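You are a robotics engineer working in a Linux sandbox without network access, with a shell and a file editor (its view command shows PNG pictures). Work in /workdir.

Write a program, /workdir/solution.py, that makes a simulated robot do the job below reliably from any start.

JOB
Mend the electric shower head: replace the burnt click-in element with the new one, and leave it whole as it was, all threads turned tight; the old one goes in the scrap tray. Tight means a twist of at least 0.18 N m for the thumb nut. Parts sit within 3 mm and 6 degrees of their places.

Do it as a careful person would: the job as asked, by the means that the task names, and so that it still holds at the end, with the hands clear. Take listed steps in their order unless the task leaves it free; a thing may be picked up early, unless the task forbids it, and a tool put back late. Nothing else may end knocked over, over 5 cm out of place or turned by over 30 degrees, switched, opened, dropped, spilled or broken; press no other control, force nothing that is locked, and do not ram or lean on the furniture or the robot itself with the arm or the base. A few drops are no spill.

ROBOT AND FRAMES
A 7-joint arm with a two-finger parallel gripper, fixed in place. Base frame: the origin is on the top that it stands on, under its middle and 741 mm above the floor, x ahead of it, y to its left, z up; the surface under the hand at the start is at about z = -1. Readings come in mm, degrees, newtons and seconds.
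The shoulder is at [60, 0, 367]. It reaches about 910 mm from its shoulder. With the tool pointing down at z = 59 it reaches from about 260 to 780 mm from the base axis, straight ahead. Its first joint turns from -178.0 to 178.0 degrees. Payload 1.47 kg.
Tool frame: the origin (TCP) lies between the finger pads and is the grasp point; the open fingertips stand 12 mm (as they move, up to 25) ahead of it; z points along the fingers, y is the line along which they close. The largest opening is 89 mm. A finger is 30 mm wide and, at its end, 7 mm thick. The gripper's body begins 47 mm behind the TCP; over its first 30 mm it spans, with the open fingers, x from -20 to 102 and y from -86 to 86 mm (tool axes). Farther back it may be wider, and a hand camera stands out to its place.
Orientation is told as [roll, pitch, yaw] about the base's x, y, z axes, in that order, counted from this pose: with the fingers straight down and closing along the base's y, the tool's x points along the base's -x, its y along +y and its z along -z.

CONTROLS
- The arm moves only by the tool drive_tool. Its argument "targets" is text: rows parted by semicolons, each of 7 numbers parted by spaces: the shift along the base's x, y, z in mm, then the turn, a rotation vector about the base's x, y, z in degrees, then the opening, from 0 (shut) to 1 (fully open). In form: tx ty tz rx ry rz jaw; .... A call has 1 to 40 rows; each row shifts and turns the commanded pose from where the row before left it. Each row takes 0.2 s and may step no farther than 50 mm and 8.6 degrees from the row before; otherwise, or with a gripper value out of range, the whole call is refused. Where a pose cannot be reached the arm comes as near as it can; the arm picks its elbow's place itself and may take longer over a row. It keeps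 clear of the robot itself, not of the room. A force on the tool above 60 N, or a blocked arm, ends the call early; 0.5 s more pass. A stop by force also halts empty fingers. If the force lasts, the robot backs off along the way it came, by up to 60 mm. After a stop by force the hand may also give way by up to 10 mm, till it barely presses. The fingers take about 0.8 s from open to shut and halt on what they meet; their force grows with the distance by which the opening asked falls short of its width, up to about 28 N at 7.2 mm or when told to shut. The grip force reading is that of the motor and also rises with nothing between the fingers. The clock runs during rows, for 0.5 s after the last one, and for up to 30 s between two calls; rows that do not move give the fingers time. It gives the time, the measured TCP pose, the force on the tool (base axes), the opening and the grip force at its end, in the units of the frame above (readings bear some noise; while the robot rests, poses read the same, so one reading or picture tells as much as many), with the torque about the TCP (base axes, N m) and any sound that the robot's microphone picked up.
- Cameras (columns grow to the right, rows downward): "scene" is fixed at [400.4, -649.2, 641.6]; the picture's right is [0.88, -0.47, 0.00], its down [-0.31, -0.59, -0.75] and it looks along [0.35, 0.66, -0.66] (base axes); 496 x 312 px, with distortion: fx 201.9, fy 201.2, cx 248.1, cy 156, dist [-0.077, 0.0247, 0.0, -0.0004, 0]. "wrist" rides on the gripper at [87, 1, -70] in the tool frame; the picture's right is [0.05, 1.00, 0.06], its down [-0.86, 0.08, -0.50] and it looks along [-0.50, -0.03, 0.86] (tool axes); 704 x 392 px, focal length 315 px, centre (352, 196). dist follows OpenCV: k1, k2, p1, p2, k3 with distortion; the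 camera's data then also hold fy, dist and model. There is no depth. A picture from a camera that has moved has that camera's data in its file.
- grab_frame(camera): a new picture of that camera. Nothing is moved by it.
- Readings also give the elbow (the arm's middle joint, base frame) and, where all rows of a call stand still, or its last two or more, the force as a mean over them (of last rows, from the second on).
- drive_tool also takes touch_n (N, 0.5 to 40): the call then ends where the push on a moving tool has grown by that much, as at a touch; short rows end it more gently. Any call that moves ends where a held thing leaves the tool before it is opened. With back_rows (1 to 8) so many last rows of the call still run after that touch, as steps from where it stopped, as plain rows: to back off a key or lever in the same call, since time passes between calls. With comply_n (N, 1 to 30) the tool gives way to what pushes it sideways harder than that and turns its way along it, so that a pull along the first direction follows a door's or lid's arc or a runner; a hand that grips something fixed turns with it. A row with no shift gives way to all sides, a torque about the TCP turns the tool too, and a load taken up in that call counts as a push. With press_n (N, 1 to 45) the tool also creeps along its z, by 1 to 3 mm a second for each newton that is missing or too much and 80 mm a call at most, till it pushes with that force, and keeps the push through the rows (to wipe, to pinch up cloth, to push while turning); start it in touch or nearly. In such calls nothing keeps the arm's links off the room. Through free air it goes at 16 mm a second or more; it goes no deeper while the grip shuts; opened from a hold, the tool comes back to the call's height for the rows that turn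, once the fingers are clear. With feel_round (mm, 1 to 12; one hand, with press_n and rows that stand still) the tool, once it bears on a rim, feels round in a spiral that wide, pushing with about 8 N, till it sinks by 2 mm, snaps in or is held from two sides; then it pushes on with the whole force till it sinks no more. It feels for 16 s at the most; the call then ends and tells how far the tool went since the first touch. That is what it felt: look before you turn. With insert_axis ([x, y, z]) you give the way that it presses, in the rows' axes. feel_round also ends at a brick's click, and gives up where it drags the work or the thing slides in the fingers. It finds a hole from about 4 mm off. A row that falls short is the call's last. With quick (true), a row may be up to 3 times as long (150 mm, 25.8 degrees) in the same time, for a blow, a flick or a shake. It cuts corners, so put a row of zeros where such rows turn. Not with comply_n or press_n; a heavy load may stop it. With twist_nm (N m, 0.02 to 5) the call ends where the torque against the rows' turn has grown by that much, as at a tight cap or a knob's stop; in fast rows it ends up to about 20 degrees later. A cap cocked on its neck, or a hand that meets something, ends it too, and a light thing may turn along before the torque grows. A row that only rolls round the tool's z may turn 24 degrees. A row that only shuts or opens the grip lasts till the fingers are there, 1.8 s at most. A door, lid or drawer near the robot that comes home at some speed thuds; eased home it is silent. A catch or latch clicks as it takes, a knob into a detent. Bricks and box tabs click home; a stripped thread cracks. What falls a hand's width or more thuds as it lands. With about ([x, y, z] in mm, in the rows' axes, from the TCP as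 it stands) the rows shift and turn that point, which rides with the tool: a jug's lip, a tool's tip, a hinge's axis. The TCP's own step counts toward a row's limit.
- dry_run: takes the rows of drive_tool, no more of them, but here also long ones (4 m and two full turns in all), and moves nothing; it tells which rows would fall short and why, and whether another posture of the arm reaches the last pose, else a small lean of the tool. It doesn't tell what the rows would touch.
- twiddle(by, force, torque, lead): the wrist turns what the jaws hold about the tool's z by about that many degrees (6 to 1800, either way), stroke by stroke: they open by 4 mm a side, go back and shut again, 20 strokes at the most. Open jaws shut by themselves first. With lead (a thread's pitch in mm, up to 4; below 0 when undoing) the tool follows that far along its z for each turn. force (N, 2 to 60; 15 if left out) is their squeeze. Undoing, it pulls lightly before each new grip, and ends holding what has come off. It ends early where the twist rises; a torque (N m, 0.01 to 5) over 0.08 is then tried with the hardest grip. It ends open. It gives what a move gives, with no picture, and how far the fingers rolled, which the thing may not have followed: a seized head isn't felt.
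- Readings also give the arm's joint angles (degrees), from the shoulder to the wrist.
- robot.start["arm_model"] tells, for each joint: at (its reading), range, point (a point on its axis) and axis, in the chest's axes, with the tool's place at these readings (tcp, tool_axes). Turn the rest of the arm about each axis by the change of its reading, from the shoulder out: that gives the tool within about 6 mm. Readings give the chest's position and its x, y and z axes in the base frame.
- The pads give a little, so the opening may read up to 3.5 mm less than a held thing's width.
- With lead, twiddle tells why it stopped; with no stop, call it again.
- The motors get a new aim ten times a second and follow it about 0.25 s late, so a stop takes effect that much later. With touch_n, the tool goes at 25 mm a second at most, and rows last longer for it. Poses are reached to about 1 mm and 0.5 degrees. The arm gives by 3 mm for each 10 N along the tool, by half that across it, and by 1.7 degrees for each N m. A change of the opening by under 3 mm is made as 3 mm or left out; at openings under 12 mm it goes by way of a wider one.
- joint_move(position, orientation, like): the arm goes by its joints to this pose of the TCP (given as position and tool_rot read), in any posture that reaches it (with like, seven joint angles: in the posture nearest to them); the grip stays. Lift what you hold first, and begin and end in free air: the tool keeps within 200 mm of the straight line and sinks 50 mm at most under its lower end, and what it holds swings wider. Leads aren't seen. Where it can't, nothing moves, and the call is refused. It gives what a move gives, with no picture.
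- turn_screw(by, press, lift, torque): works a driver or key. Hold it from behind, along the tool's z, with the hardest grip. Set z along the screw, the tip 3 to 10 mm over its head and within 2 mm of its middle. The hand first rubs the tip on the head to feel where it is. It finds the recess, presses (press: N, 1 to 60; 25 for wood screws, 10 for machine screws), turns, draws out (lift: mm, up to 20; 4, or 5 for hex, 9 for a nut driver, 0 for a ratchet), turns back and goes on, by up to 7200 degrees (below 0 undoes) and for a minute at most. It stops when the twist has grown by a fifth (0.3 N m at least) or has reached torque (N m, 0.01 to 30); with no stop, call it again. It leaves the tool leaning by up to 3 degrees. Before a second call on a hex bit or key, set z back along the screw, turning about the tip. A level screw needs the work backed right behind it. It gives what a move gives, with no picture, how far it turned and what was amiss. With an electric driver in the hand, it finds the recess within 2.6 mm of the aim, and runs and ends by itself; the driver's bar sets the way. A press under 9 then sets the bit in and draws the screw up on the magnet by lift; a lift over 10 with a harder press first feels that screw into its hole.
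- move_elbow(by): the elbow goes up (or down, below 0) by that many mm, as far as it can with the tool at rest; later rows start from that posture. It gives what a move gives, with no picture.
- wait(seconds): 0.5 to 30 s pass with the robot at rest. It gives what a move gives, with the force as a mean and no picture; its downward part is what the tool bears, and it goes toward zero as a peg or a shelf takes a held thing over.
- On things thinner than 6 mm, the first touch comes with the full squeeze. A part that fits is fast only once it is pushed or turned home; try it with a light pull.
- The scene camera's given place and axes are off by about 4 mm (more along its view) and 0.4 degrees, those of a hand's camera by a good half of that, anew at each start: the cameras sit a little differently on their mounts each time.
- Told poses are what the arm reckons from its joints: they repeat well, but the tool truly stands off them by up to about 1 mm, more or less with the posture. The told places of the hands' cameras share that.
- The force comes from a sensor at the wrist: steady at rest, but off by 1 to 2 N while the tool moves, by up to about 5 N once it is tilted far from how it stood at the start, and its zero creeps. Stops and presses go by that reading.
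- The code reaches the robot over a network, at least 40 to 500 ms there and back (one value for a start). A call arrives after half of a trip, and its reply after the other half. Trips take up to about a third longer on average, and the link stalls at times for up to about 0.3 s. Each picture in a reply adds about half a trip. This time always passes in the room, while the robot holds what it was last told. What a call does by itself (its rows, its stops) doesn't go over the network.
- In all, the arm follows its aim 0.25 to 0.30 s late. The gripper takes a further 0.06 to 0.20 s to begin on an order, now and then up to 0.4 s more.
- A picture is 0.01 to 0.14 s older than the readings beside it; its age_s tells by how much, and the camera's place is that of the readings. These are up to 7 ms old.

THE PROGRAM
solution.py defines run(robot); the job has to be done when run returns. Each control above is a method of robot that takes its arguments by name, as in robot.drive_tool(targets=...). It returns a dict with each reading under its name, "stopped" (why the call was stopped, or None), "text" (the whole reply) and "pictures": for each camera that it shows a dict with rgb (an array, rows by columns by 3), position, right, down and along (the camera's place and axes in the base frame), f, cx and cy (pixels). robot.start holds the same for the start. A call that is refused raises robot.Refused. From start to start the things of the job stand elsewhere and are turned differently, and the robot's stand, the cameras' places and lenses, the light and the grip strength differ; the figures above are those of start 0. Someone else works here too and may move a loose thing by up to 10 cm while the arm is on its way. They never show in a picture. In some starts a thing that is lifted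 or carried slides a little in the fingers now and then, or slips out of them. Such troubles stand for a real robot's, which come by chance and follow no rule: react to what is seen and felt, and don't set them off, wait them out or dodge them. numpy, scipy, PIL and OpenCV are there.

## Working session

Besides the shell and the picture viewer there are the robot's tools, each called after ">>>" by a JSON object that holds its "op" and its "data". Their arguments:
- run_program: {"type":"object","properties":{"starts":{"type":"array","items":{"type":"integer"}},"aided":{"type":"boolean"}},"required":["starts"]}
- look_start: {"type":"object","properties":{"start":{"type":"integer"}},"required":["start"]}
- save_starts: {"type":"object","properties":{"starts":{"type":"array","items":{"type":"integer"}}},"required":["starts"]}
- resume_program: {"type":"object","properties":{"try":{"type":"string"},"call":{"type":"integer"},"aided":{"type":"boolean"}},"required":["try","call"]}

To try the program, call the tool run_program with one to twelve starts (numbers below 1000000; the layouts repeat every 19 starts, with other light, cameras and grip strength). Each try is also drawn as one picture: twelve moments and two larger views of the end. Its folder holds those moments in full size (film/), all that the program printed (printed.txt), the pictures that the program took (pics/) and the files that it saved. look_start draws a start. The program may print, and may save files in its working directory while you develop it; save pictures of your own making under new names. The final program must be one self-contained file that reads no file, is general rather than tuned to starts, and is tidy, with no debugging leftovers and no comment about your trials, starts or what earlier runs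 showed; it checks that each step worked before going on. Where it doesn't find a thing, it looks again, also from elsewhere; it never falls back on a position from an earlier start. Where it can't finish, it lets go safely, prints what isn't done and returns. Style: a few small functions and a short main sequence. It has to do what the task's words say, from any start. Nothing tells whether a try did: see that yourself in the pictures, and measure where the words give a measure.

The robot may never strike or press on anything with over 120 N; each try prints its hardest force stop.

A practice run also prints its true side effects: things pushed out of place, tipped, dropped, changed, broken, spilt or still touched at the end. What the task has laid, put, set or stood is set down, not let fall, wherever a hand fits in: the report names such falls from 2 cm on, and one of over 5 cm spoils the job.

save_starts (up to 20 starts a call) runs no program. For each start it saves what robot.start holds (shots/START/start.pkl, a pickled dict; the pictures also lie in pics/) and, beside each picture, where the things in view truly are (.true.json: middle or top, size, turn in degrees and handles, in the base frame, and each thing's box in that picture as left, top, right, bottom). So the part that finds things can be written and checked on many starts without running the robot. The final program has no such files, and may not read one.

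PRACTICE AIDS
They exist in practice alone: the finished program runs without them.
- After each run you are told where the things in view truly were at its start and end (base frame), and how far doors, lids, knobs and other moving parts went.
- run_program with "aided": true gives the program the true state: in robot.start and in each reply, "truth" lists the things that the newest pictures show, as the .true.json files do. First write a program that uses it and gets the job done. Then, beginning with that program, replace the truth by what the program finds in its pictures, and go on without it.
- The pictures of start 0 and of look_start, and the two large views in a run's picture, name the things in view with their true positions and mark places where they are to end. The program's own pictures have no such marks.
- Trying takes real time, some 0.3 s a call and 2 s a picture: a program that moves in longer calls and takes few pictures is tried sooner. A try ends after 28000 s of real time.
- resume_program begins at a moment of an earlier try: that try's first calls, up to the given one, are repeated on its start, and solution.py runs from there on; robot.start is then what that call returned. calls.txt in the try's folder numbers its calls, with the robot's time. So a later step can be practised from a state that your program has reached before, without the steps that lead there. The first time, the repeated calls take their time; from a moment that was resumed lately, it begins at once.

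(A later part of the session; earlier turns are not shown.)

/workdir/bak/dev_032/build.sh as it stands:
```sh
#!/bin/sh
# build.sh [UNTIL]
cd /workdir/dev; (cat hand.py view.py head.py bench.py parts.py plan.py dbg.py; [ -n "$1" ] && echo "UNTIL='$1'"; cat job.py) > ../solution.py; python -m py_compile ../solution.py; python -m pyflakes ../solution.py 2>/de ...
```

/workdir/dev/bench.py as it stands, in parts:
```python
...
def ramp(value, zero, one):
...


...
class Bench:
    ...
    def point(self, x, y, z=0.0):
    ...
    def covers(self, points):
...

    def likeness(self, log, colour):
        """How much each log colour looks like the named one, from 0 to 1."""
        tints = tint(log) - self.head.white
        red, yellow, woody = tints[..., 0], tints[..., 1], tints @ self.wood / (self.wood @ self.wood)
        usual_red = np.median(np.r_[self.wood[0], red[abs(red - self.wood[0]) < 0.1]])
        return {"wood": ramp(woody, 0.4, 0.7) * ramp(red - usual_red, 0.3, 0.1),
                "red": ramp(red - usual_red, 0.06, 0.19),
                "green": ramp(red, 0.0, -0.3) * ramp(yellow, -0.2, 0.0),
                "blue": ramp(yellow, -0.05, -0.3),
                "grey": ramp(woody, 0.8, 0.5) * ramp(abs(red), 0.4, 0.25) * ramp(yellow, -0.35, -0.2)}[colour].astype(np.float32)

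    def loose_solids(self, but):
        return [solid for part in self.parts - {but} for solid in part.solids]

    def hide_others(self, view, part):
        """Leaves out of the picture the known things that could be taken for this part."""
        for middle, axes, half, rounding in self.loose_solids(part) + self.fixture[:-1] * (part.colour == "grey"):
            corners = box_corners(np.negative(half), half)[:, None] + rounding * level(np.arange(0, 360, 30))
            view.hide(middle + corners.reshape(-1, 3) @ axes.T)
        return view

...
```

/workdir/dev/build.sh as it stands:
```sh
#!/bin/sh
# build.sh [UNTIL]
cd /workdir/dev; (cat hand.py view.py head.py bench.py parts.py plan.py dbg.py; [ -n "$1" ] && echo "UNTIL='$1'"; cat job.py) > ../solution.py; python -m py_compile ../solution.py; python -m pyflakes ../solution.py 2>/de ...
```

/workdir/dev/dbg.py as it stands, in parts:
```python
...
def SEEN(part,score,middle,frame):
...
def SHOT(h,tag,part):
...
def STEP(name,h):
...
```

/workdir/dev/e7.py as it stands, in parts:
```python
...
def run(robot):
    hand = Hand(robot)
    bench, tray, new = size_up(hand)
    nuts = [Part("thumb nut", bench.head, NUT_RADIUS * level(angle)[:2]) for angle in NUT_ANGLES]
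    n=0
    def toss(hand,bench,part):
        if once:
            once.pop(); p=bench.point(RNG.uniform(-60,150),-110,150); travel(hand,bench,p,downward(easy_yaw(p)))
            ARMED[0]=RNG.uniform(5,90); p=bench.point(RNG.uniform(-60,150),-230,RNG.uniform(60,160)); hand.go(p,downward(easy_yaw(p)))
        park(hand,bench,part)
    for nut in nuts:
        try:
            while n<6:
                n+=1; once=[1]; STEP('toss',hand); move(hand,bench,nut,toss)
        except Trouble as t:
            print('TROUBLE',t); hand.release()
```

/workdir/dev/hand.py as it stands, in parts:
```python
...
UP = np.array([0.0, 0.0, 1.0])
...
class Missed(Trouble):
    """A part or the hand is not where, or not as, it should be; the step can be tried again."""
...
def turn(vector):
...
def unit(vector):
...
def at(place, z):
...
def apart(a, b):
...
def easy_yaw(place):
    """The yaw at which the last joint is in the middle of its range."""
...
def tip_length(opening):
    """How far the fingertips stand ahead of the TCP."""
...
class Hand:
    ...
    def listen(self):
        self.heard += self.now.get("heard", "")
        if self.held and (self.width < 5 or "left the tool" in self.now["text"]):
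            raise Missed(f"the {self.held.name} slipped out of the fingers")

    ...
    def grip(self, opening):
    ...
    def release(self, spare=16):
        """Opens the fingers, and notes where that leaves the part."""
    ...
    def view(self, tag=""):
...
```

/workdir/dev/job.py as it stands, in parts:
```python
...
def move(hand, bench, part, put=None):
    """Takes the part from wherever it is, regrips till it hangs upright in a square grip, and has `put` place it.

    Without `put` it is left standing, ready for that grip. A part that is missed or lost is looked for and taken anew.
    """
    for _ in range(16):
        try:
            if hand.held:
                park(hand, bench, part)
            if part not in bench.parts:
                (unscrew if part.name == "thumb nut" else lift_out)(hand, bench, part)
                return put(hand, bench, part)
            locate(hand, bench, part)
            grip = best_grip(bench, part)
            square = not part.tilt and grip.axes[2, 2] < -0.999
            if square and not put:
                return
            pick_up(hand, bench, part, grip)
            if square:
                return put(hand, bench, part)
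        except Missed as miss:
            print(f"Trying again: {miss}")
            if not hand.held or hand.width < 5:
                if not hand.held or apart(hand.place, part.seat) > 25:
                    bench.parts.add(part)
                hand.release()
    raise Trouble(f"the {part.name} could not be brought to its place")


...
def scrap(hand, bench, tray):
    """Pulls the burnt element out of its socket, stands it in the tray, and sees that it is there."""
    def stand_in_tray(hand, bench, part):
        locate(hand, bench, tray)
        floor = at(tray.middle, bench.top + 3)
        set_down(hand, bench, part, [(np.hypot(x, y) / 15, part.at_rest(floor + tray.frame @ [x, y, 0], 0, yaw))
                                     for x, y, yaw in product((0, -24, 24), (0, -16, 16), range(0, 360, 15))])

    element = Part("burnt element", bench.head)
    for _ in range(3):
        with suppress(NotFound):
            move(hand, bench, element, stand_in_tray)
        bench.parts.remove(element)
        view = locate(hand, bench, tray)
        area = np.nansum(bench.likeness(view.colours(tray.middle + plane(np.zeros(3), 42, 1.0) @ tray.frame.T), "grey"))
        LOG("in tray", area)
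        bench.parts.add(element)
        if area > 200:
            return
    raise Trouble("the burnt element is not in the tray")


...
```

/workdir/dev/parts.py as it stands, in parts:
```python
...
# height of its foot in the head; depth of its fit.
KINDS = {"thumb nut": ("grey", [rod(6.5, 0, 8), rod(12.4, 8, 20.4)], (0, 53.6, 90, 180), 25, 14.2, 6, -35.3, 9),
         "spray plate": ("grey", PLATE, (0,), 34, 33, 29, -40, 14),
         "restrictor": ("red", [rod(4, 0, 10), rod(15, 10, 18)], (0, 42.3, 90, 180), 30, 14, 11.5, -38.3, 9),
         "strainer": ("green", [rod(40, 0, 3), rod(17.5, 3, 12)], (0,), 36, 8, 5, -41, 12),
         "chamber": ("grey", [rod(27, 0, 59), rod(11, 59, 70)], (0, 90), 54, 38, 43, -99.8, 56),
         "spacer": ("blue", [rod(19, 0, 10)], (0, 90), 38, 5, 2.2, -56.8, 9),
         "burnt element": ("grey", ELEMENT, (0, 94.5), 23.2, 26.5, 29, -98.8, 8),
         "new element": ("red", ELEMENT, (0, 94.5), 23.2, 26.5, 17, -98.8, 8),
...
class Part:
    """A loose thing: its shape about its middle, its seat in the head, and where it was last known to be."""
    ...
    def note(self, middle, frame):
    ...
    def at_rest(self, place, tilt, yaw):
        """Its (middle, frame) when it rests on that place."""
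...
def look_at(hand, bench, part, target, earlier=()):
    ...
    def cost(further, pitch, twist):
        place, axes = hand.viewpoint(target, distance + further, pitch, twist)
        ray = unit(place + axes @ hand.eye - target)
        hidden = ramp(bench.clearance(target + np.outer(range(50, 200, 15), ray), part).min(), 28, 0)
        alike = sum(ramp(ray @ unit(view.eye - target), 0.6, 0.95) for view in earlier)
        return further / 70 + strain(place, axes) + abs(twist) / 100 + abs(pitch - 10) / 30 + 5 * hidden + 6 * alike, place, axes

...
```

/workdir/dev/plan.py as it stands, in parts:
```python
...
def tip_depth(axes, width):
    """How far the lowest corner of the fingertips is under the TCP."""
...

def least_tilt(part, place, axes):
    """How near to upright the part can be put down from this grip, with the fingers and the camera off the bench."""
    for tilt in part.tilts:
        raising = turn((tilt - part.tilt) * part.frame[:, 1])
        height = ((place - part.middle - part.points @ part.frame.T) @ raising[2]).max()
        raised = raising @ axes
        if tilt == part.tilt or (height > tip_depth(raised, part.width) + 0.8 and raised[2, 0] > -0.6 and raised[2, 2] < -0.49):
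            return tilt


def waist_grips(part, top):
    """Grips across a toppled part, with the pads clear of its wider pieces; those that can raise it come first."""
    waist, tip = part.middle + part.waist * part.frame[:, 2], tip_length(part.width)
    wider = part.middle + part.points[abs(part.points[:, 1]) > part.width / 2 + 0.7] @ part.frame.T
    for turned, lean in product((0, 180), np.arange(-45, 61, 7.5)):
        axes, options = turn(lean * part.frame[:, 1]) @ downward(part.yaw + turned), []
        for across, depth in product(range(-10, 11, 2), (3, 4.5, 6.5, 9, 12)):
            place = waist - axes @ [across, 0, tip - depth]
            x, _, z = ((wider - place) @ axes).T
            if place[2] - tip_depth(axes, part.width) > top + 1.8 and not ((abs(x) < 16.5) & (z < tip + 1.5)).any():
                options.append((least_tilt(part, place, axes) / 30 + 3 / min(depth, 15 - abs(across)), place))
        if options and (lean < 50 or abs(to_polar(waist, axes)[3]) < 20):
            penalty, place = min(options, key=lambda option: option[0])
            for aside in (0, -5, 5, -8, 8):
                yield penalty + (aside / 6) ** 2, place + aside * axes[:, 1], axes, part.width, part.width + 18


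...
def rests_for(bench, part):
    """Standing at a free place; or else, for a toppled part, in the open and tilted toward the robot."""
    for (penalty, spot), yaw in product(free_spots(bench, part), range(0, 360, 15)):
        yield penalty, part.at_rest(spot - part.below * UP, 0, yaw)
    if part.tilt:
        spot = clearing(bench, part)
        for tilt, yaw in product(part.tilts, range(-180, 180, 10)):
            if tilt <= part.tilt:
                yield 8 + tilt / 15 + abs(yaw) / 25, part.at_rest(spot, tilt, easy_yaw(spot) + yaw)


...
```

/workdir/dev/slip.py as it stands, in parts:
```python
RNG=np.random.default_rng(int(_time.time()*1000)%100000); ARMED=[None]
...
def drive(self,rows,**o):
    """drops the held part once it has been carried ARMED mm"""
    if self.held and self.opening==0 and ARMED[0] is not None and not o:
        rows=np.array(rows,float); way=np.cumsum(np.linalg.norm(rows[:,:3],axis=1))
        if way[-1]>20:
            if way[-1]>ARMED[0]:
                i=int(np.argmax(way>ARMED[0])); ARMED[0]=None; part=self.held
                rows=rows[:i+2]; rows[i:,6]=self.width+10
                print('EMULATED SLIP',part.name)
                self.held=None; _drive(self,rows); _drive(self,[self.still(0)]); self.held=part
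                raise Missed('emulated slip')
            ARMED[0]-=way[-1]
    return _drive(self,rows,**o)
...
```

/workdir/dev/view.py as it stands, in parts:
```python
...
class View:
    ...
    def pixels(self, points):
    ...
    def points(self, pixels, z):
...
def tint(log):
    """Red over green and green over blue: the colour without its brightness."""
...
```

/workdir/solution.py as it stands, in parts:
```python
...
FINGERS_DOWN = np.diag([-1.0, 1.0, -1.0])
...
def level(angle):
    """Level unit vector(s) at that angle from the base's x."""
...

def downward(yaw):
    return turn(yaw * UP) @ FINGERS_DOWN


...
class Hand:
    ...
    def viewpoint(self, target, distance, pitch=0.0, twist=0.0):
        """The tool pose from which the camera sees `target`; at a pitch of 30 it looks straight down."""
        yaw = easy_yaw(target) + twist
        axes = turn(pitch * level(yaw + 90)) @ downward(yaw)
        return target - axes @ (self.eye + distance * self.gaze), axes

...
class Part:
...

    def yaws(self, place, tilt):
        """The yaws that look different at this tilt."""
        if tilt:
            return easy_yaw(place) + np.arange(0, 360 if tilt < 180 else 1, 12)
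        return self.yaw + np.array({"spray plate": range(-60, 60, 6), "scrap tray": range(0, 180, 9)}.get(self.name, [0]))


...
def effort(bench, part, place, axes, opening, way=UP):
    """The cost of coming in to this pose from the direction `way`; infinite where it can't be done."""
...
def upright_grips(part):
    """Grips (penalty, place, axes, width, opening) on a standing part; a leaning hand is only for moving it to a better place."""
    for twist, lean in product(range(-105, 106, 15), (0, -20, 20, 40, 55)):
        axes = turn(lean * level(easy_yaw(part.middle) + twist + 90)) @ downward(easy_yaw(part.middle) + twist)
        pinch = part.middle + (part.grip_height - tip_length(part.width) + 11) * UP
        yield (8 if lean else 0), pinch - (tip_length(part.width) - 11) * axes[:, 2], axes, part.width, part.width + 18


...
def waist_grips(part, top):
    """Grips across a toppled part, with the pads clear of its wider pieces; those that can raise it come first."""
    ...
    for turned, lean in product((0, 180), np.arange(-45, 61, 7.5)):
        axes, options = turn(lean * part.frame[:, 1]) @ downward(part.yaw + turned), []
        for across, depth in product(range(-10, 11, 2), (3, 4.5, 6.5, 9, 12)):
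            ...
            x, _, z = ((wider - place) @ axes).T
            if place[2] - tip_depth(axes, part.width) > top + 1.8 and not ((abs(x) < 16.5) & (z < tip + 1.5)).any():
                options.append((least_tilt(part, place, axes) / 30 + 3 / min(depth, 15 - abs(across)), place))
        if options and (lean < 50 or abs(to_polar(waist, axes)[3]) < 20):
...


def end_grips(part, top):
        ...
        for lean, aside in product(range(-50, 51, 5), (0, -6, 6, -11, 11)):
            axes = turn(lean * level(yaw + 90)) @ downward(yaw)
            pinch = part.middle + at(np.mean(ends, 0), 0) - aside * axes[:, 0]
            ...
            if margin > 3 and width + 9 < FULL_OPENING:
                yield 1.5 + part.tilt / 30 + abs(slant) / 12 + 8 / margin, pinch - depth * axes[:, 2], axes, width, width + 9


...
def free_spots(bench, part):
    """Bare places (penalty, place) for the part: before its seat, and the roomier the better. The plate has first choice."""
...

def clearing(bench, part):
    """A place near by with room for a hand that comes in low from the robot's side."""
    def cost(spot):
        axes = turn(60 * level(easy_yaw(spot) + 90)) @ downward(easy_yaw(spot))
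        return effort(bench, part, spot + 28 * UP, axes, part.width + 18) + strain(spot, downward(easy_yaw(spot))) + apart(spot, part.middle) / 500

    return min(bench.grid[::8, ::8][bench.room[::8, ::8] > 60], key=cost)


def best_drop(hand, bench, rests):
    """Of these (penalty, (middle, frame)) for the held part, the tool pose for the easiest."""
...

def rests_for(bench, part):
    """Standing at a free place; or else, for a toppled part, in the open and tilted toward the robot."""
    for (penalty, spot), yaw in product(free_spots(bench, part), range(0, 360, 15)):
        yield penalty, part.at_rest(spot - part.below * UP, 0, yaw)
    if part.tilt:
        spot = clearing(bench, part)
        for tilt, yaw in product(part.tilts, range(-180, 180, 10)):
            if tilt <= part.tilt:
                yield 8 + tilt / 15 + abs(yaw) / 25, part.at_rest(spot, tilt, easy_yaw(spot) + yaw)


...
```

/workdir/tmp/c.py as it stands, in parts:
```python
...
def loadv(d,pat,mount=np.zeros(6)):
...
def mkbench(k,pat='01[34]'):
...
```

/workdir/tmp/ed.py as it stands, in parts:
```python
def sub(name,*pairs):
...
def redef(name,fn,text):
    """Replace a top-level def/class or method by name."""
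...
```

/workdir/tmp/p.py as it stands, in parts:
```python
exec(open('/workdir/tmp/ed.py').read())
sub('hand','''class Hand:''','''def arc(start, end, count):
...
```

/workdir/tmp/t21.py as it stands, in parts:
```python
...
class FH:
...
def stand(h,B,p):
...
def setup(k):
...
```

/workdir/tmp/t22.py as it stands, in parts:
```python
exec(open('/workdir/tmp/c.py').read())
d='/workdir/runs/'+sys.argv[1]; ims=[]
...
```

View /workdir/tmp/m1.png

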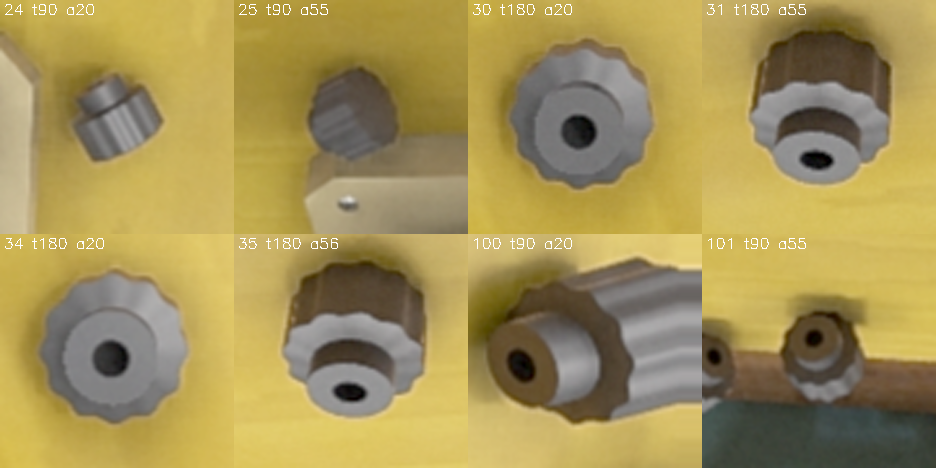

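```bash
cd /workdir && cat > tmp/t23.py <<'E'
exec(open('/workdir/tmp/c.py').read())
run,k=sys.argv[1].split('_start'); B,V=mkbench(int(k),run); ims=[]
for n in sys.argv[3:]:
    v=loadv(B.d,'%03d_'%int(n))[0]
    px=np.stack(np.meshgrid(np.arange(704),np.arange(392)),-1)
    like=B.likeness(v.log,sys.argv[2])*B.covers(v.points(px,B.top+10))
    B.hide_others(v,Part('thumb nut',B.head))
    im=np.hstack([v.picture['rgb'][:,:,::-1],np.dstack([like*v.clear*255,like*v.clear*255,np.maximum(like*v.clear*255,(1-v.clear)*90)]).astype(np.uint8)])
    im=cv2.resize(im,None,fx=.42,fy=.42,interpolation=cv2.INTER_AREA); cv2.putText(im,n,(3,14),0,.5,(255,255,255),1); ims.append(im)
while len(ims)%2: ims.append(ims[0]*0)
cv2.imwrite('/workdir/tmp/m1.png',np.vstack([np.hstack(ims[i:i+2]) for i in range(0,len(ims),2)]))
E
python tmp/t23.py 034_start0 grey 16 17 19 20 21 22 23 31; grep -B3 -A1 "left the tool\|slipped" runs/034_start0/log.txt | sed 's/ j [-0-9 ]*/ /' | cut -c1-150 | head -50
```

```text
  m t 202.0 n 5  p 533.9 90.7 62.8 d -0.6 -0.6 0.7 tw 88 ln 45 F -0.1 1.1 -0.5 Tz -0.02 w 28.0 
drop cost thumb nut 17.94
  m t 203.2 n 1  p 533.7 91.2 82.4 d -0.8 -0.1 0.0 tw 88 ln 45 F 0.2 1.2 -0.7 Tz 0.02 w 28.0 
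  m t 204.5 n 5  p 537.2 -49.1 83.2 d 0.0 0.0 0.0 tw 82 ln 45 F 0.3 1.3 0.0 Tz -0.03 w 0.0 stopped in row 4: the held thing left the tool; the command
Trying again: the thumb nut slipped out of the fingers
  m t 205.7 n 1  p 537.5 -48.7 82.9 d 0.3 0.4 -0.3 tw 82 ln 45 F -0.1 1.2 -0.2 Tz -0.06 w 16.0 
--
  m t 379.2 n 5  p 536.1 -99.5 74.2 d -0.2 0.3 0.1 tw 0 ln 8 F 0.1 -0.5 -0.2 Tz 0.0 w 24.8 
drop cost thumb nut 20.44
  m t 380.3 n 1  p 536.9 -100.1 45.6 d 0.5 -0.1 0.7 tw 0 ln 8 F -0.1 -0.2 0.0 Tz 0.01 w 24.8 
  m t 380.9 n 17 touch=1.5 p 536.7 -99.8 44.6 d 0.0 0.0 0.0 tw 0 ln 8 F -0.6 -0.4 2.2 Tz 0.0 w 14.4 stopped in row 2: the held thing left the tool; th
Trying again: the thumb nut slipped out of the fingers
drop cost thumb nut 20.41
--
SEEN 98 thumb nut 0.99 [528.53 -98.66   9.52] tilt 180 way 168 from last 1.0 err [-1.47  1.34 -0.48] yaw -27.0 tilt 180
  m t 714.8 n 9 touch=4 p 537.0 -100.2 29.1 d 0.6 -0.1 0.0 tw -0 ln 8 F 0.1 -0.3 -0.1 Tz 0.01 w 42.8 
  m t 716.1 n 1  p 536.2 -100.1 28.7 d -0.2 -0.0 -0.4 tw -0 ln 8 F -0.3 -0.4 -0.1 Tz 0.01 w 24.4 
  m t 717.7 n 5  p 535.9 -100.0 73.9 d 0.0 0.0 0.0 tw -0 ln 8 F -0.2 -0.4 -0.2 Tz 0.01 w 0.0 stopped in row 5: the held thing left the tool; the comma
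Trying again: the thumb nut slipped out of the fingers
  m t 719.0 n 1  p 536.2 -100.1 73.9 d 0.3 -0.1 0.0 tw -0 ln 8 F -0.2 -0.5 -0.1 Tz 0.01 w 16.0 
```

View /workdir/tmp/m1.png

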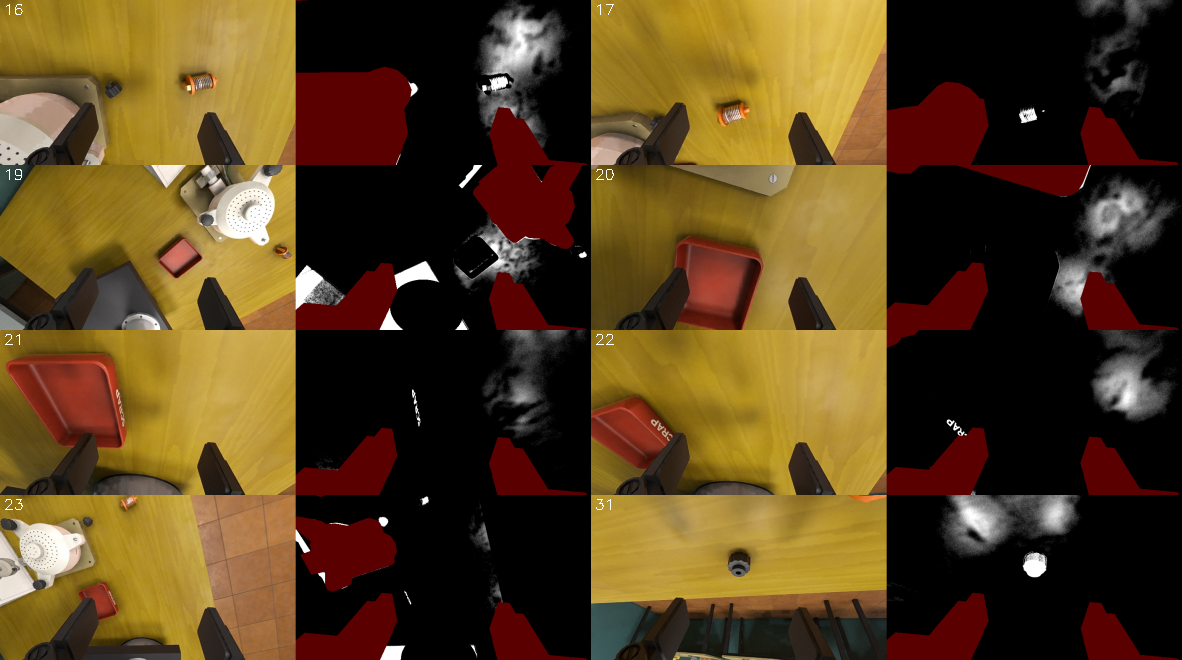

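```bash
cd /workdir && cat > tmp/t24.py <<'E'
exec(open('/workdir/tmp/c.py').read())
P=[];N=[]
for d in sorted(glob.glob('/workdir/runs/03[24]_start*')):
    run,k=d.split('/')[-1].split('_start'); B,V=mkbench(int(k),run); nut=Part('thumb nut',B.head); n=0
    for v in loadv(d,'look_thumb')[:14]:
        ts=[t for t in v.truth if 'nut' in t['name'] and t['centre'][2]<B.top+20 and t['tilt'] in(0,180)]
        tints=tint(v.log)-B.head.white; w=B.likeness(v.log,'wood')>.5; med=np.median(v.log[w],0)
        F=np.dstack([v.log[...,0]-med[0],tints@B.wood/(B.wood@B.wood)])
        for t in ts:
            m=np.zeros((392,704),np.uint8); mid,f=nut.at_rest(at(t['centre'],B.top),t['tilt'],0)
            for pc in nut.pieces: cv2.fillConvexPoly(m,cv2.convexHull(v.pixels(mid+pc@f.T).astype(np.int32)),1)
            if np.linalg.norm(v.pixels(mid)-v.centre)>80: continue
            P.append(F[ndimage.binary_erosion(m,iterations=3)]); dd=ndimage.distance_transform_edt(m==0); N.append(F[(dd>4)&(dd<25)]); n+=1
    print(k,n,B.wood,end='; ')
h=lambda X:np.log1p(np.histogram2d(*np.vstack(X).T[::-1],[np.linspace(-.5,1.5,201),np.linspace(-2,.5,251)])[0])
a,b=h(P),h(N); im=np.dstack([0*a,b/b.max()*255,a/a.max()*255]).astype(np.uint8); im[::50]=np.maximum(im[::50],70); im[:,::50]=np.maximum(im[:,::50],70)
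cv2.imwrite('/workdir/tmp/m1.png',cv2.resize(im,None,fx=2.4,fy=2.4))
E
python tmp/t24.py
```

```text
0 5 [0.19 0.98]; 1 0 [0.41 0.6 ]; 11 3 [0.23 0.78]; 12 0 [0.38 0.54]; 15 0 [0.33 0.19]; 3 3 [0.33 0.12]; 5 12 [0.34 0.24]; 6 0 [0.3  0.68]; 0 4 [0.19 0.98]; 8 13 [0.22 1.02]; 
```

View /workdir/tmp/m1.png

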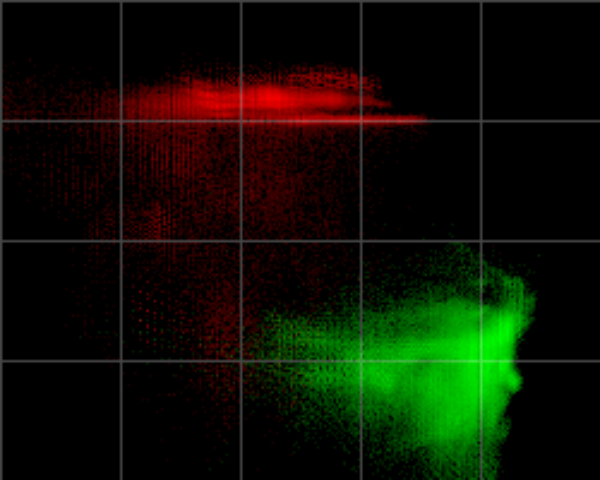

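```bash
cd /workdir && python - <<'E'
exec(open('/workdir/tmp/ed.py').read())
redef('bench','likeness','''
    def likeness(self, log, colour):
        """How much each log colour looks like the named one, from 0 to 1."""
        tints = tint(log) - self.head.white
        red, yellow, woody = tints[..., 0], tints[..., 1], tints @ self.wood / (self.wood @ self.wood)
        usual = abs(red - self.wood[0]) < 0.1
        redder, lighter = (value - (np.median(value[usual]) if usual.any() else np.nan) for value in (red, log[..., 0]))
        return {"wood": ramp(woody, 0.4, 0.7) * ramp(redder, 0.3, 0.1),
                "red": ramp(redder, 0.06, 0.19),
                "green": ramp(red, 0.0, -0.3) * ramp(yellow, -0.2, 0.0),
                "blue": ramp(yellow, -0.05, -0.3),
                "dark": ramp(woody + 0.8 * lighter, 0.35, 0.05),
                "pale": ramp(woody, 0.8, 0.5) * ramp(abs(red), 0.4, 0.25) * ramp(yellow, -0.35, -0.2)}[colour].astype(np.float32)
''')
sub('bench','(part.colour == "grey")','(part.colour in ("dark", "pale"))')
sub('parts','"thumb nut": ("grey"','"thumb nut": ("dark"','"spray plate": ("grey"','"spray plate": ("pale"','"chamber": ("grey"','"chamber": ("pale"','"burnt element": ("grey"','"burnt element": ("dark"',
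'ramp(ray @ unit(view.eye - target), 0.6, 0.95)','ramp(ray @ unit(view.eye - target), 0.4, 1)','6 * alike','10 * alike')
sub('job','tray.frame.T), "grey"))','tray.frame.T), "dark"))','''            if not hand.held or hand.width < 5:
                if not hand.held or apart(hand.place, part.seat) > 25:
                    bench.parts.add(part)
                hand.release()
''','''            fell_over_seat = 0 < apart(part.middle, part.seat) < 25
            if not hand.held and not fell_over_seat:
                bench.parts.add(part)
''')
sub('hand','''            raise Missed(f"the {self.held.name} slipped out of the fingers")''','''            self.release()
            raise Missed("the part slipped out of the fingers")''')
redef('plan','least_tilt','''
def least_tilt(part, place, axes):
    """How near to upright the part can be put down from this grip. On its side, it may be let go just over the bench."""
    for tilt in part.tilts:
        raising = turn((tilt - part.tilt) * part.frame[:, 1])
        height = ((place - part.middle - part.points @ part.frame.T) @ raising[2]).max() + (6 if tilt else 0)
        raised = raising @ axes
        if tilt == part.tilt or (height > tip_depth(raised, part.width) + 0.8 and raised[2, 0] > -0.6 and raised[2, 2] < -0.49):
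            return tilt
''')
sub('plan','''    waist, tip = part.middle + part.waist * part.frame[:, 2], tip_length(part.width)''',
'''    waist, tip = part.middle + part.waist * part.frame[:, 2], tip_length(part.width)
    waist[2] = max(waist[2], top + 8.2)''',
'''        for tilt, yaw in product(part.tilts, range(-180, 180, 10)):
            if tilt <= part.tilt:
                yield 8 + tilt / 15 + abs(yaw) / 25, part.at_rest(spot, tilt, easy_yaw(spot) + yaw)''',
'''        for tilt, yaw, gap in product(part.tilts, range(-180, 180, 10), (0, 3, 6)):
            if tilt <= part.tilt and (tilt or not gap):
                yield 8 + tilt / 15 + abs(yaw) / 25 + gap / 3, part.at_rest(spot + gap * UP, tilt, easy_yaw(spot) + yaw)''')
E
cat > tmp/t25.py <<'E'
import sys; sys.argv=sys.argv; __name__='x'
exec(open('/workdir/tmp/t21.py').read())
for k in (0,2):
    B,H,E,T=setup(k); h=FH()
    for n in ('thumb nut','restrictor','chamber','spacer','burnt element'):
        p=Part(n,H)
        for t in p.tilts[1:]:
            pl=B.point(-30,-200); p.note(*p.at_rest(pl,t,easy_yaw(pl)+(0 if t==180 else 70))); B.parts={T,p}
            try: print(k,n,stand(h,B,p))
            except Trouble as e: print(k,n,t,e)
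E
python tmp/t25.py; ls runs/032_start{0,3,11}/*burnt*; cat tmp/vm.py
```

```text
0 thumb nut [54 g1.6 ln-8 d3.0]sq0.3
0 thumb nut [90 g3.3 ln0 d17.0][54 g1.4 ln22 d2.5]sq0.4
0 thumb nut [180 g7.2 ln0 d20.1][180 g5.3 ln60 d15.6][90 g2.2 ln0 d14.1][90 g2.3 ln0 d14.1][90 g2.3 ln0 d14.1][90 g2.3 ln0 d14.1][90 g2.3 ln0 d14.1][90 g2.3 ln0 d14.1]LOOP
0 restrictor [42 g1.6 ln0 d2.9]sq0.3
0 restrictor [90 g2.9 ln0 d17.3][90 g2.2 ln15 d13.5][42 g0.5 ln8 d2.7]sq0.4
0 restrictor [180 g7.3 ln0 d20.1][180 g5.3 ln60 d14.6][90 g2.0 ln15 d13.5][42 g0.5 ln7 d2.7]sq0.4
0 chamber [90 g2.4 ln-30 d3.6]sq0.2
0 spacer [90 g4.5 ln-8 d17.4][90 g3.6 ln0 d14.2][90 g3.4 ln0 d14.2][90 g3.4 ln0 d14.2][90 g3.4 ln0 d14.2][90 g3.4 ln0 d14.2][90 g3.4 ln0 d14.2][90 g3.4 ln0 d14.2]LOOP
0 burnt element [94 g3.7 ln-37 d3.4]sq0.2
2 thumb nut [54 g1.6 ln-8 d3.3]sq0.4
2 thumb nut [90 g3.1 ln-30 d4.0]sq0.4
2 thumb nut [180 g7.5 ln22 d20.3][180 g5.3 ln60 d15.7][90 g1.8 ln60 d2.5]sq0.4
2 restrictor [42 g1.6 ln-8 d2.9]sq0.4
2 restrictor [90 g2.6 ln-30 d4.1]sq0.4
2 restrictor [180 g7.5 ln22 d20.3][180 g5.3 ln60 d14.7][90 g1.8 ln60 d2.6]sq0.4
2 chamber [90 g2.4 ln-30 d4.5]sq0.4
2 spacer [90 g4.6 ln-8 d17.4][90 g3.6 ln0 d14.2][90 g3.4 ln0 d14.2][90 g3.4 ln0 d14.2][90 g3.4 ln0 d14.2][90 g3.4 ln0 d14.2][90 g3.4 ln0 d14.2][90 g3.4 ln0 d14.2]LOOP
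2 burnt element [94 g3.4 ln-37 d3.7]sq0.4
runs/032_start0/v039_parked_burnt_element.pkl
runs/032_start11/v037_parked_burnt_element.pkl
runs/032_start3/v036_parked_burnt_element.pkl
import sys,pickle,glob,os,cv2
sys.path.insert(0,'/workdir/tmp')
from mont import mont
# vm.py run cols scale crop patterns...
run,cols,sc,crop=sys.argv[1:5]
d=glob.glob(f'/workdir/runs/{run}*')[0]
fs=[f for p in sys.argv[5:] for f in sorted(glob.glob(f'{d}/**/v*{p}*.pkl',recursive=True))]
ims=[pickle.load(open(f,'rb'))['rgb'][:,:,::-1].copy() for f in fs]
if crop!='-':
    x0,y0,x1,y1=map(int,crop.split(',')); ims=[i[y0:y1,x0:x1].copy() for i in ims]
mont(ims,'/workdir/tmp/m1.png',int(cols),float(sc),[os.path.basename(f)[:-4] for f in fs])
```

```bash
cd /workdir && python - <<'E'
exec(open('/workdir/tmp/ed.py').read())
sub('parts','''    def yaws(self''','''    def drops(self, tilt):
        """The gaps over the bench at which it may be let go without tipping over."""
        return (0, 3, 6) if tilt or self.radius > 3 * self.half else (0,)

    def yaws(self''')
sub('plan',''' On its side, it may be let go just over the bench."""''','"""','(6 if tilt else 0)','max(part.drops(tilt))',
'''                options.append((least_tilt(part, place, axes) / 30 + 3 / min(depth, 15 - abs(across)), place))''',
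'''                tilt = least_tilt(part, place, axes)
                options.append((bool(tilt) + tilt / 30 + 3 / min(depth, 15 - abs(across)), place))''',
'yield 1.5 + part.tilt / 30','yield 2.5 + part.tilt / 30')
redef('plan','clearing','''
def clearing(bench, part):
    """A place near by with room for a hand that comes in low from the robot's side, or leans the other way."""
    def cost(spot):
        leans = [turn(lean * level(easy_yaw(spot) + 90)) @ downward(easy_yaw(spot)) for lean in (60, -33)]
        return apart(spot, part.middle) / 500 + sum(min(effort(bench, part, spot + 32 * UP, axes, part.width + 18), most)
                                                    for axes, most in zip(leans, (20, 10)))

    return min(bench.grid[::8, ::8][bench.room[::8, ::8] > 60], key=cost)
''')
redef('plan','rests_for','''
def rests_for(bench, part):
    """Standing at a free place; or else, for a toppled part, in the open and tilted toward the robot."""
    for (penalty, spot), yaw, gap in product(free_spots(bench, part), range(0, 360, 15), part.drops(0)):
        yield penalty + gap, part.at_rest(spot + (gap - part.below) * UP, 0, yaw)
    spot = clearing(bench, part) if part.tilt else None
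    for tilt in part.tilts[1:part.tilts.index(part.tilt) + 1]:
        for yaw, gap in product(range(-180, 180, 10), part.drops(tilt)):
            yield 12 + tilt / 15 + abs(yaw) / 25 + gap / 3, part.at_rest(spot + gap * UP, tilt, easy_yaw(spot) + yaw)
''')
sub('hand','''def downward(yaw):
    return turn(yaw * UP) @ FINGERS_DOWN''','''def downward(yaw, lean=0.0):
    """Tool axes with the fingers down; a lean raises the camera's side."""
    return turn(yaw * UP) @ turn([0, lean, 0]) @ FINGERS_DOWN''',
'''        yaw = easy_yaw(target) + twist
        axes = turn(pitch * level(yaw + 90)) @ downward(yaw)''','''        axes = downward(easy_yaw(target) + twist, pitch)''')
sub('plan','turn(lean * level(easy_yaw(part.middle) + twist + 90)) @ downward(easy_yaw(part.middle) + twist)','downward(easy_yaw(part.middle) + twist, lean)',
'turn(lean * part.frame[:, 1]) @ downward(part.yaw + turned)','downward(part.yaw + turned, -lean if turned else lean)',
'turn(lean * level(yaw + 90)) @ downward(yaw)','downward(yaw, lean)',
'''        leans = [turn(lean * level(easy_yaw(spot) + 90)) @ downward(easy_yaw(spot)) for lean in (60, -33)]
        return apart(spot, part.middle) / 500 + sum(min(effort(bench, part, spot + 32 * UP, axes, part.width + 18), most)
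                                                    for axes, most in zip(leans, (20, 10)))''',
'''        low, back = (effort(bench, part, spot + 32 * UP, downward(easy_yaw(spot), lean), part.width + 18) for lean in (60, -33))
        return min(low, 20) + min(back, 10) + apart(spot, part.middle) / 500''')
sub('e7',"p=bench.point(RNG.uniform(-60,150),-110,150)","p=bench.point(RNG.uniform(90,170),-100,150)","RNG.uniform(-60,150),-230,RNG.uniform(60,160)","RNG.uniform(90,170),-220,RNG.uniform(40,160)")
sub('slip',"self.held=part\n","self.held=part; self.release()\n")
E
python tmp/t25.py; python tmp/t23.py 032_start0 dark 39; cp tmp/m1.png tmp/ma.png;  python tmp/t23.py 032_start3 dark 36; python -c "
import cv2,numpy as np
a,b=cv2.imread('tmp/ma.png'),cv2.imread('tmp/m1.png'); cv2.imwrite('tmp/m1.png',np.hstack([a[:,:a.shape[1]//2],b[:,:a.shape[1]//2]]))"; dev/build.sh; cat dev/slip.py dev/e7.py >> solution.py
```

```text
0 thumb nut [54 g1.6 ln-7 d3.0]sq0.3
0 thumb nut [90 g4.3 ln0 d21.0][54 g1.5 ln22 d2.5]sq0.4
0 thumb nut [180 g8.2 ln0 d24.2][180 g6.4 ln60 d19.4][90 g2.4 ln60 d2.4]sq0.4
0 restrictor [42 g1.6 ln0 d2.9]sq0.3
0 restrictor [90 g3.1 ln-30 d3.5]sq0.3
0 restrictor [180 g8.3 ln0 d24.2][180 g6.4 ln60 d18.4][90 g2.5 ln60 d2.4]sq0.4
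0 chamber [90 g2.4 ln-30 d3.6]sq0.2
0 spacer [90 g2.8 ln-30 d6.6]sq0.3
0 burnt element [94 g3.7 ln-38 d3.4]sq0.2
2 thumb nut [54 g1.6 ln-7 d3.3]sq0.4
2 thumb nut [90 g3.1 ln-30 d4.0]sq0.4
2 thumb nut [180 g8.5 ln23 d24.3][180 g6.5 ln60 d19.4][90 g2.1 ln60 d2.5]sq0.4
2 restrictor [42 g1.6 ln-7 d2.9]sq0.4
2 restrictor [90 g2.6 ln-30 d4.1]sq0.4
2 restrictor [180 g8.5 ln23 d24.3][180 g6.5 ln60 d18.4][90 g2.1 ln60 d2.6]sq0.4
2 chamber [90 g2.4 ln-30 d4.5]sq0.4
2 spacer [90 g2.6 ln-30 d10.4]sq0.6
2 burnt element [94 g3.4 ln-38 d3.7]sq0.4
1324 ../solution.py
```

View /workdir/tmp/m1.png

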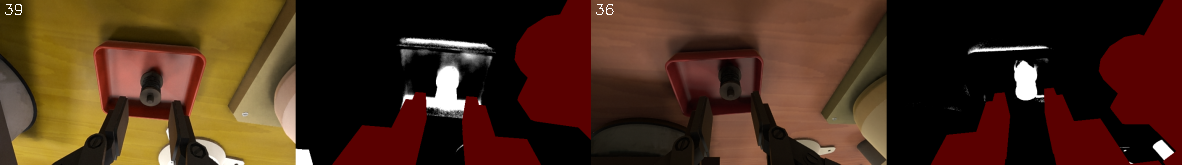

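>>> {"op": "run_program", "data": {"starts": [5,16], "aided": true}}

```text
start 5: the program ran to its end; ended at 1049 s after 531 calls; force stops 0; side effects: sh nut1 on the floor; picture: runs/035_start5/film.png
truly, at the start (base frame, mm): spray plate middle [518.0, -40.0, 104.0], turned -11.0 degrees; new element middle [660.0, -51.0, 4.0], turned 66.0 degrees; thumb nut middle [504.0, -109.0, 100.0], turned -17.0 degrees; thumb nut middle [606.0, 8.0, 99.0], turned -11.0 degrees; thumb nut middle [454.0, 37.0, 100.0], turned -127.0 degrees; scrap tray top [308.0, 33.0, -5.0], turned 27.0 degrees; leaflet middle [531.0, 269.0, 115.0], turned -7.0 degrees
truly, at the end (base frame, mm): spray plate middle [518.0, -40.0, 104.0], turned -11.0 degrees; new element middle [697.0, 11.0, 4.0], turned -115.0 degrees; thumb nut middle [670.0, -17.0, 2.0], turned 68.0 degrees; thumb nut middle [454.0, 37.0, 100.0], turned -127.0 degrees; scrap tray top [308.0, 33.0, -5.0], turned 27.0 degrees; leaflet middle [531.0, 269.0, 115.0], turned -7.0 degrees; scrap tray middle [308.0, 33.0, 6.0], turned 27.0 degrees

start 16: the program ran to its end; ended at 844 s after 484 calls; force stops 0; side effects: none; picture: runs/035_start16/film.png
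truly, at the start (base frame, mm): spray plate middle [537.0, -18.0, 119.0], turned -11.0 degrees; new element middle [689.0, 59.0, 11.0], turned -136.0 degrees; thumb nut middle [522.0, -94.0, 114.0], turned 165.0 degrees; thumb nut middle [633.0, 35.0, 113.0], turned -11.0 degrees; thumb nut middle [466.0, 66.0, 113.0], turned -11.0 degrees; scrap tray top [342.0, 86.0, 1.0], turned -93.0 degrees
truly, at the end (base frame, mm): spray plate middle [537.0, -18.0, 119.0], turned -11.0 degrees; new element middle [656.0, 93.0, 11.0], turned 53.0 degrees; thumb nut middle [688.0, 35.0, 8.0], turned 160.0 degrees; thumb nut middle [946.0, -56.0, 10.0], turned 70.0 degrees; thumb nut middle [367.0, -56.0, 8.0], turned -165.0 degrees; scrap tray middle [342.0, 86.0, 11.0], turned -93.0 degrees; leaflet middle [644.0, 231.0, 126.0], turned -13.0 degrees
```

```bash
cd /workdir && cat > tmp/story.sh <<'E'
#!/bin/bash
# story.sh RUN_startK : compact story
awk '/^fits/{f=$0; next} /^SEEN/{ if(f!=""){print f, $0; f=""}; next} /^(STEP|Trying|TROUBLE|Trace|[A-Za-z]*Error|[A-Za-z_.]*(Trouble|NotFound|Missed)|wide|set down|SHOT.*parked)/{print}' /workdir/runs/$1/log.txt | sed 's/thumb nut/nut/; s/new element/el/; s/  */ /g; s/from last/fl/; s/true-thought//; s/SHOT //; s/parked //' | awk '/^set down/{printf "%s ",$0; next} /^wide/{printf "w%s ",$3; next} {print}' | cut -c1-${2:-170}
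E
chmod +x tmp/story.sh; tmp/story.sh 035_start5; echo; tmp/story.sh 035_start16
```

```text
STEP toss 67.5
Trying again: emulated slip
fits {0: 0.892, 54: 0.921, 90: 0.932, 180: 0.966} SEEN 17 nut 0.97 [ 642.85 -131.68 0.68] tilt 180 way 167 fl 73.8
set down nut -0.1 19 nut
set down nut -0.04 22 nut  [ 0.46 -2.4 -1.91] yaw 58.0 tilt 90
fits {0: 0.918, 54: 0.928, 90: 0.969, 180: 0.838} SEEN 24 nut 0.97 [ 514.29 -265.35 2.89] tilt 90 way 147 fl 1.9 err [ 0.29 0.65 -1.11] yaw 58.0 tilt 90
set down nut 0.71 26 nut  [-0.22 -2.48 0.58] yaw 90.0 tilt 0
set down nut 0.2 29 nut  [-0.23 -0.39 1.12] yaw 90.0 tilt 0
STEP toss 291.2
Trying again: emulated slip
fits {0: 0.923, 54: 0.968, 90: 0.941, 180: 0.856} SEEN 34 nut 0.97 [ 684.01 -103.1 1.77] tilt 54 way 170 fl 115.2 err [ 0.01 0.9 -1.23] yaw -86.0 tilt 57
set down nut 0.1 36 nut  [ 0.06 -0.21 1.12] yaw -106.0 tilt 57
set down nut -0.68 39 nut  [ 0.38 -0.81 2. ] yaw -144.0 tilt 0
set down nut 0.2 42 nut  [ 0.59 -0.65 1.12] yaw -144.0 tilt 0
STEP toss 403.9
Trying again: emulated slip
w0.8 w0.01 w0.89 fits {0: 0.681, 54: 0.742, 90: 0.719, 180: 0.755} SEEN 51 nut 0.76 [669.57 -16.03 0.68] tilt 180 way 178 fl 197.8 err [-0.43 0.97 -1.32] yaw 68.0 tilt 18
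Trying again: the nut was not gripped
Trying again: the nut was not gripped
Trying again: the nut was not gripped
Trying again: the nut was not gripped
Trying again: the nut was not gripped
Trying again: the nut was not gripped
Trying again: the nut was not gripped
Trying again: the nut was not gripped
Trying again: the nut was not gripped
Trying again: the nut was not gripped
Trying again: the nut was not gripped
Trying again: the nut was not gripped
Trying again: the nut was not gripped
Trying again: the nut was not gripped
Trying again: the nut was not gripped
TROUBLE the nut could not be brought to its place
STEP toss 752.5
Trying again: emulated slip
fits {0: 0.971, 54: 0.963, 90: 0.951, 180: 0.876} SEEN 83 nut 0.97 [ 480.25 -322.25 0.68] tilt 0 way 0 fl 143.5 err [-1.75 -0.25 -1.32] yaw -150.0 tilt 0
set down nut 0.1 85 nut  [ 0.79 -0.81 1.22] yaw -129.0 tilt 0
STEP toss 897.2
Trying again: emulated slip
w0.81 w0.01 w0.98 fits {0: 0.965, 54: 0.955, 90: 0.943, 180: 0.88} SEEN 94 nut 0.97 [735.09 -90.02 0.68] tilt 0 way 0 fl 155.2 err [ 0.09 0.98 -1.32] yaw -124.0 tilt 0
set down nut -0.0 96 nut  [-0.14 -1.02 1.32] yaw -135.0 tilt 0
STEP toss 975.8
Trying again: emulated slip
w0.82 w0.01 w0.17 w0.61 fits {0: 0.601, 54: 0.665, 90: 0.647, 180: 0.627} SEEN 106 nut 0.67 [613.51 172.33 1.77] tilt 54 way 86 fl 398.9 err [-56.49 189.33 -0.23] yaw 68.
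TROUBLE the nut lies where the hand can't get at it

STEP toss 61.9
Trying again: emulated slip
w0.51 w0.0 w0.79 fits {0: 0.684, 54: 0.708, 90: 0.754, 180: 0.813} SEEN 21 nut 0.81 [687.36 35. 8.06] tilt 180 way -177 fl 219.1 err [-0.64 -0. 0.06] yaw 160.0 tilt 180
TROUBLE the nut lies where the hand can't get at it
STEP toss 192.3
Trying again: emulated slip
fits {0: 0.93, 54: 0.932, 90: 0.97, 180: 0.9} SEEN 24 nut 0.97 [ 645.12 -214.66 10.47] tilt 90 way 24 fl 38.6 err [-0.88 -0.66 0.47] yaw -66.0 tilt 90
set down nut 0.96 26 nut  [ 1.18 1.12 -0.21] yaw -59.0 tilt 57
set down nut -0.99 29 nut  [0.09 0.3 0.93] yaw -24.0 tilt 0
set down nut -0.0 32 nut  [ 0.03 0.48 -0.06] yaw -23.0 tilt 0
STEP toss 367.8
Trying again: emulated slip
fits {0: 0.92, 54: 0.946, 90: 0.967, 180: 0.903} SEEN 37 nut 0.97 [ 634.96 -152.05 10.47] tilt 90 way 91 fl 41.4 err [-0.04 -1.05 0.47] yaw 5.0 tilt 90
set down nut 0.0 39 nut  [ 0.2 0.21 -0.48] yaw 59.0 tilt 90
set down nut -0.9 42 nut  [-0.33 0.01 0.9 ] yaw -30.0 tilt 0
set down nut 0.1 45 nut  [-0.85 -0.16 -0.16] yaw -30.0 tilt 0
STEP toss 472.3
Trying again: emulated slip
w0.63 w0.0 w0.08 w0.97 fits {0: 0.939, 54: 0.959, 90: 0.959, 180: 0.943} SEEN 55 nut 0.96 [945.52 -55.7 10.47] tilt 90 way -19 fl 390.3 err [-0.48 0.3 0.47] yaw 70.0 tilt
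TROUBLE the nut lies where the hand can't get at it
STEP toss 528.4
Trying again: emulated slip
fits {0: 0.902, 54: 0.91, 90: 0.953, 180: 0.881} SEEN 58 nut 0.95 [689.35 -97.56 10.47] tilt 90 way 15 fl 88.8 err [-0.65 0.44 0.47] yaw 107.0 tilt 90
set down nut 0.97 60 nut  [ 2.1 1.43 -0.22] yaw 122.0 tilt 57
set down nut -0.75 63 nut  [ 0.13 -0.05 0.67] yaw 142.0 tilt 0
set down nut 0.2 66 nut  [ 0.28 0.25 -0.26] yaw 142.0 tilt 0
STEP toss 709.7
Trying again: emulated slip
fits {0: 0.898, 54: 0.932, 90: 0.934, 180: 0.867} SEEN 71 nut 0.93 [ 620.89 -101.76 10.47] tilt 90 way 112 fl 136.8 err [-0.11 -1.76 0.47] yaw -161.0 tilt 90
Trying again: the nut has moved
Trying again: the nut was not gripped
fits {0: 0.91, 54: 0.941, 90: 0.95, 180: 0.86} SEEN 76 nut 0.95 [ 617.89 -101.51 10.47] tilt 90 way 95 fl 2.9 err [-1.11 -2.51 0.47] yaw -174.0 tilt 90
set down nut -0.13 78 nut  [-1.59 0.57 -0.34] yaw -123.0 tilt 90
set down nut -0.8 81 nut  [0.49 0.36 0.8 ] yaw -166.0 tilt 0
set down nut -0.0 84 nut  [ 0.45 0.89 -0.06] yaw -165.0 tilt 0
```

```bash
cd /workdir && python tmp/t23.py 035_start5 dark 50 51; cp tmp/m1.png tmp/ma.png;  python tmp/t23.py 035_start16 dark 20 21; python -c "
import cv2,numpy as np
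a,b=cv2.imread('tmp/ma.png'),cv2.imread('tmp/m1.png'); cv2.imwrite('tmp/m1.png',np.vstack([a,b]))"; awk '/SEEN 51/{p=1} p{print} /SEEN 55/{exit}' runs/035_start5/log.txt | sed 's/ j [-0-9 ]*/ /' | cut -c1-150 | grep -v JUMP | head -14
```

```text
SEEN 51 thumb nut 0.76 [669.57 -16.03   0.68] tilt 180 way 178 from last 197.8 err [-0.43  0.97 -1.32] yaw 68.0 tilt 180
grip cost thumb nut 14.35
  m t 470.3 n 1  p 653.4 61.9 162.5 d -0.0 0.4 -0.4 tw 92 ln 25 F 0.4 -0.1 0.0 Tz -0.01 w 88.7 
  m t 476.9 n 3  p 669.6 -13.9 66.2 d -0.0 -0.1 -0.7 tw -90 ln 25 F 0.6 0.0 0.2 Tz 0.03 w 34.3 
SEEN 52 thumb nut 0.74 [670.57 -14.03   0.68] tilt 180 way 178 from last 2.2 err [ 0.57  2.97 -1.32] yaw 68.0 tilt 180
  m t 480.0 n 9 touch=4 p 670.1 -14.0 38.4 d 0.5 -0.2 -0.0 tw -90 ln 25 F -0.1 0.0 0.5 Tz 0.0 w 34.3 TOUCH 8: 
  m t 481.3 n 2  p 669.3 -13.7 66.6 d -0.3 0.1 -0.3 tw -90 ln 25 F 0.0 0.1 0.2 Tz 0.0 w 34.3 
Trying again: the thumb nut was not gripped
  m t 483.2 n 3  p 670.1 -13.7 163.1 d 0.5 0.1 0.2 tw -90 ln 25 F 0.3 0.1 0.3 Tz 0.02 w 34.3 
  m t 487.3 n 3  p 652.3 -9.1 72.6 d 0.5 -0.2 -0.0 tw -1 ln 8 F 0.6 -0.3 0.0 Tz -0.01 w 88.7 
SEEN 53 thumb nut 0.89 [669.57 -16.03   0.68] tilt 180 way 178 from last 0.0 err [-0.43  0.97 -1.32] yaw 68.0 tilt 180
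grip cost thumb nut 14.35
  m t 491.5 n 3  p 651.8 -8.8 163.1 d -0.1 0.1 0.2 tw -1 ln 8 F -0.2 0.3 0.7 Tz 0.01 w 88.7 
  m t 495.7 n 3  p 669.7 -14.3 66.7 d 0.1 -0.5 -0.2 tw -90 ln 25 F 0.6 0.4 0.4 Tz 0.04 w 34.0 
```

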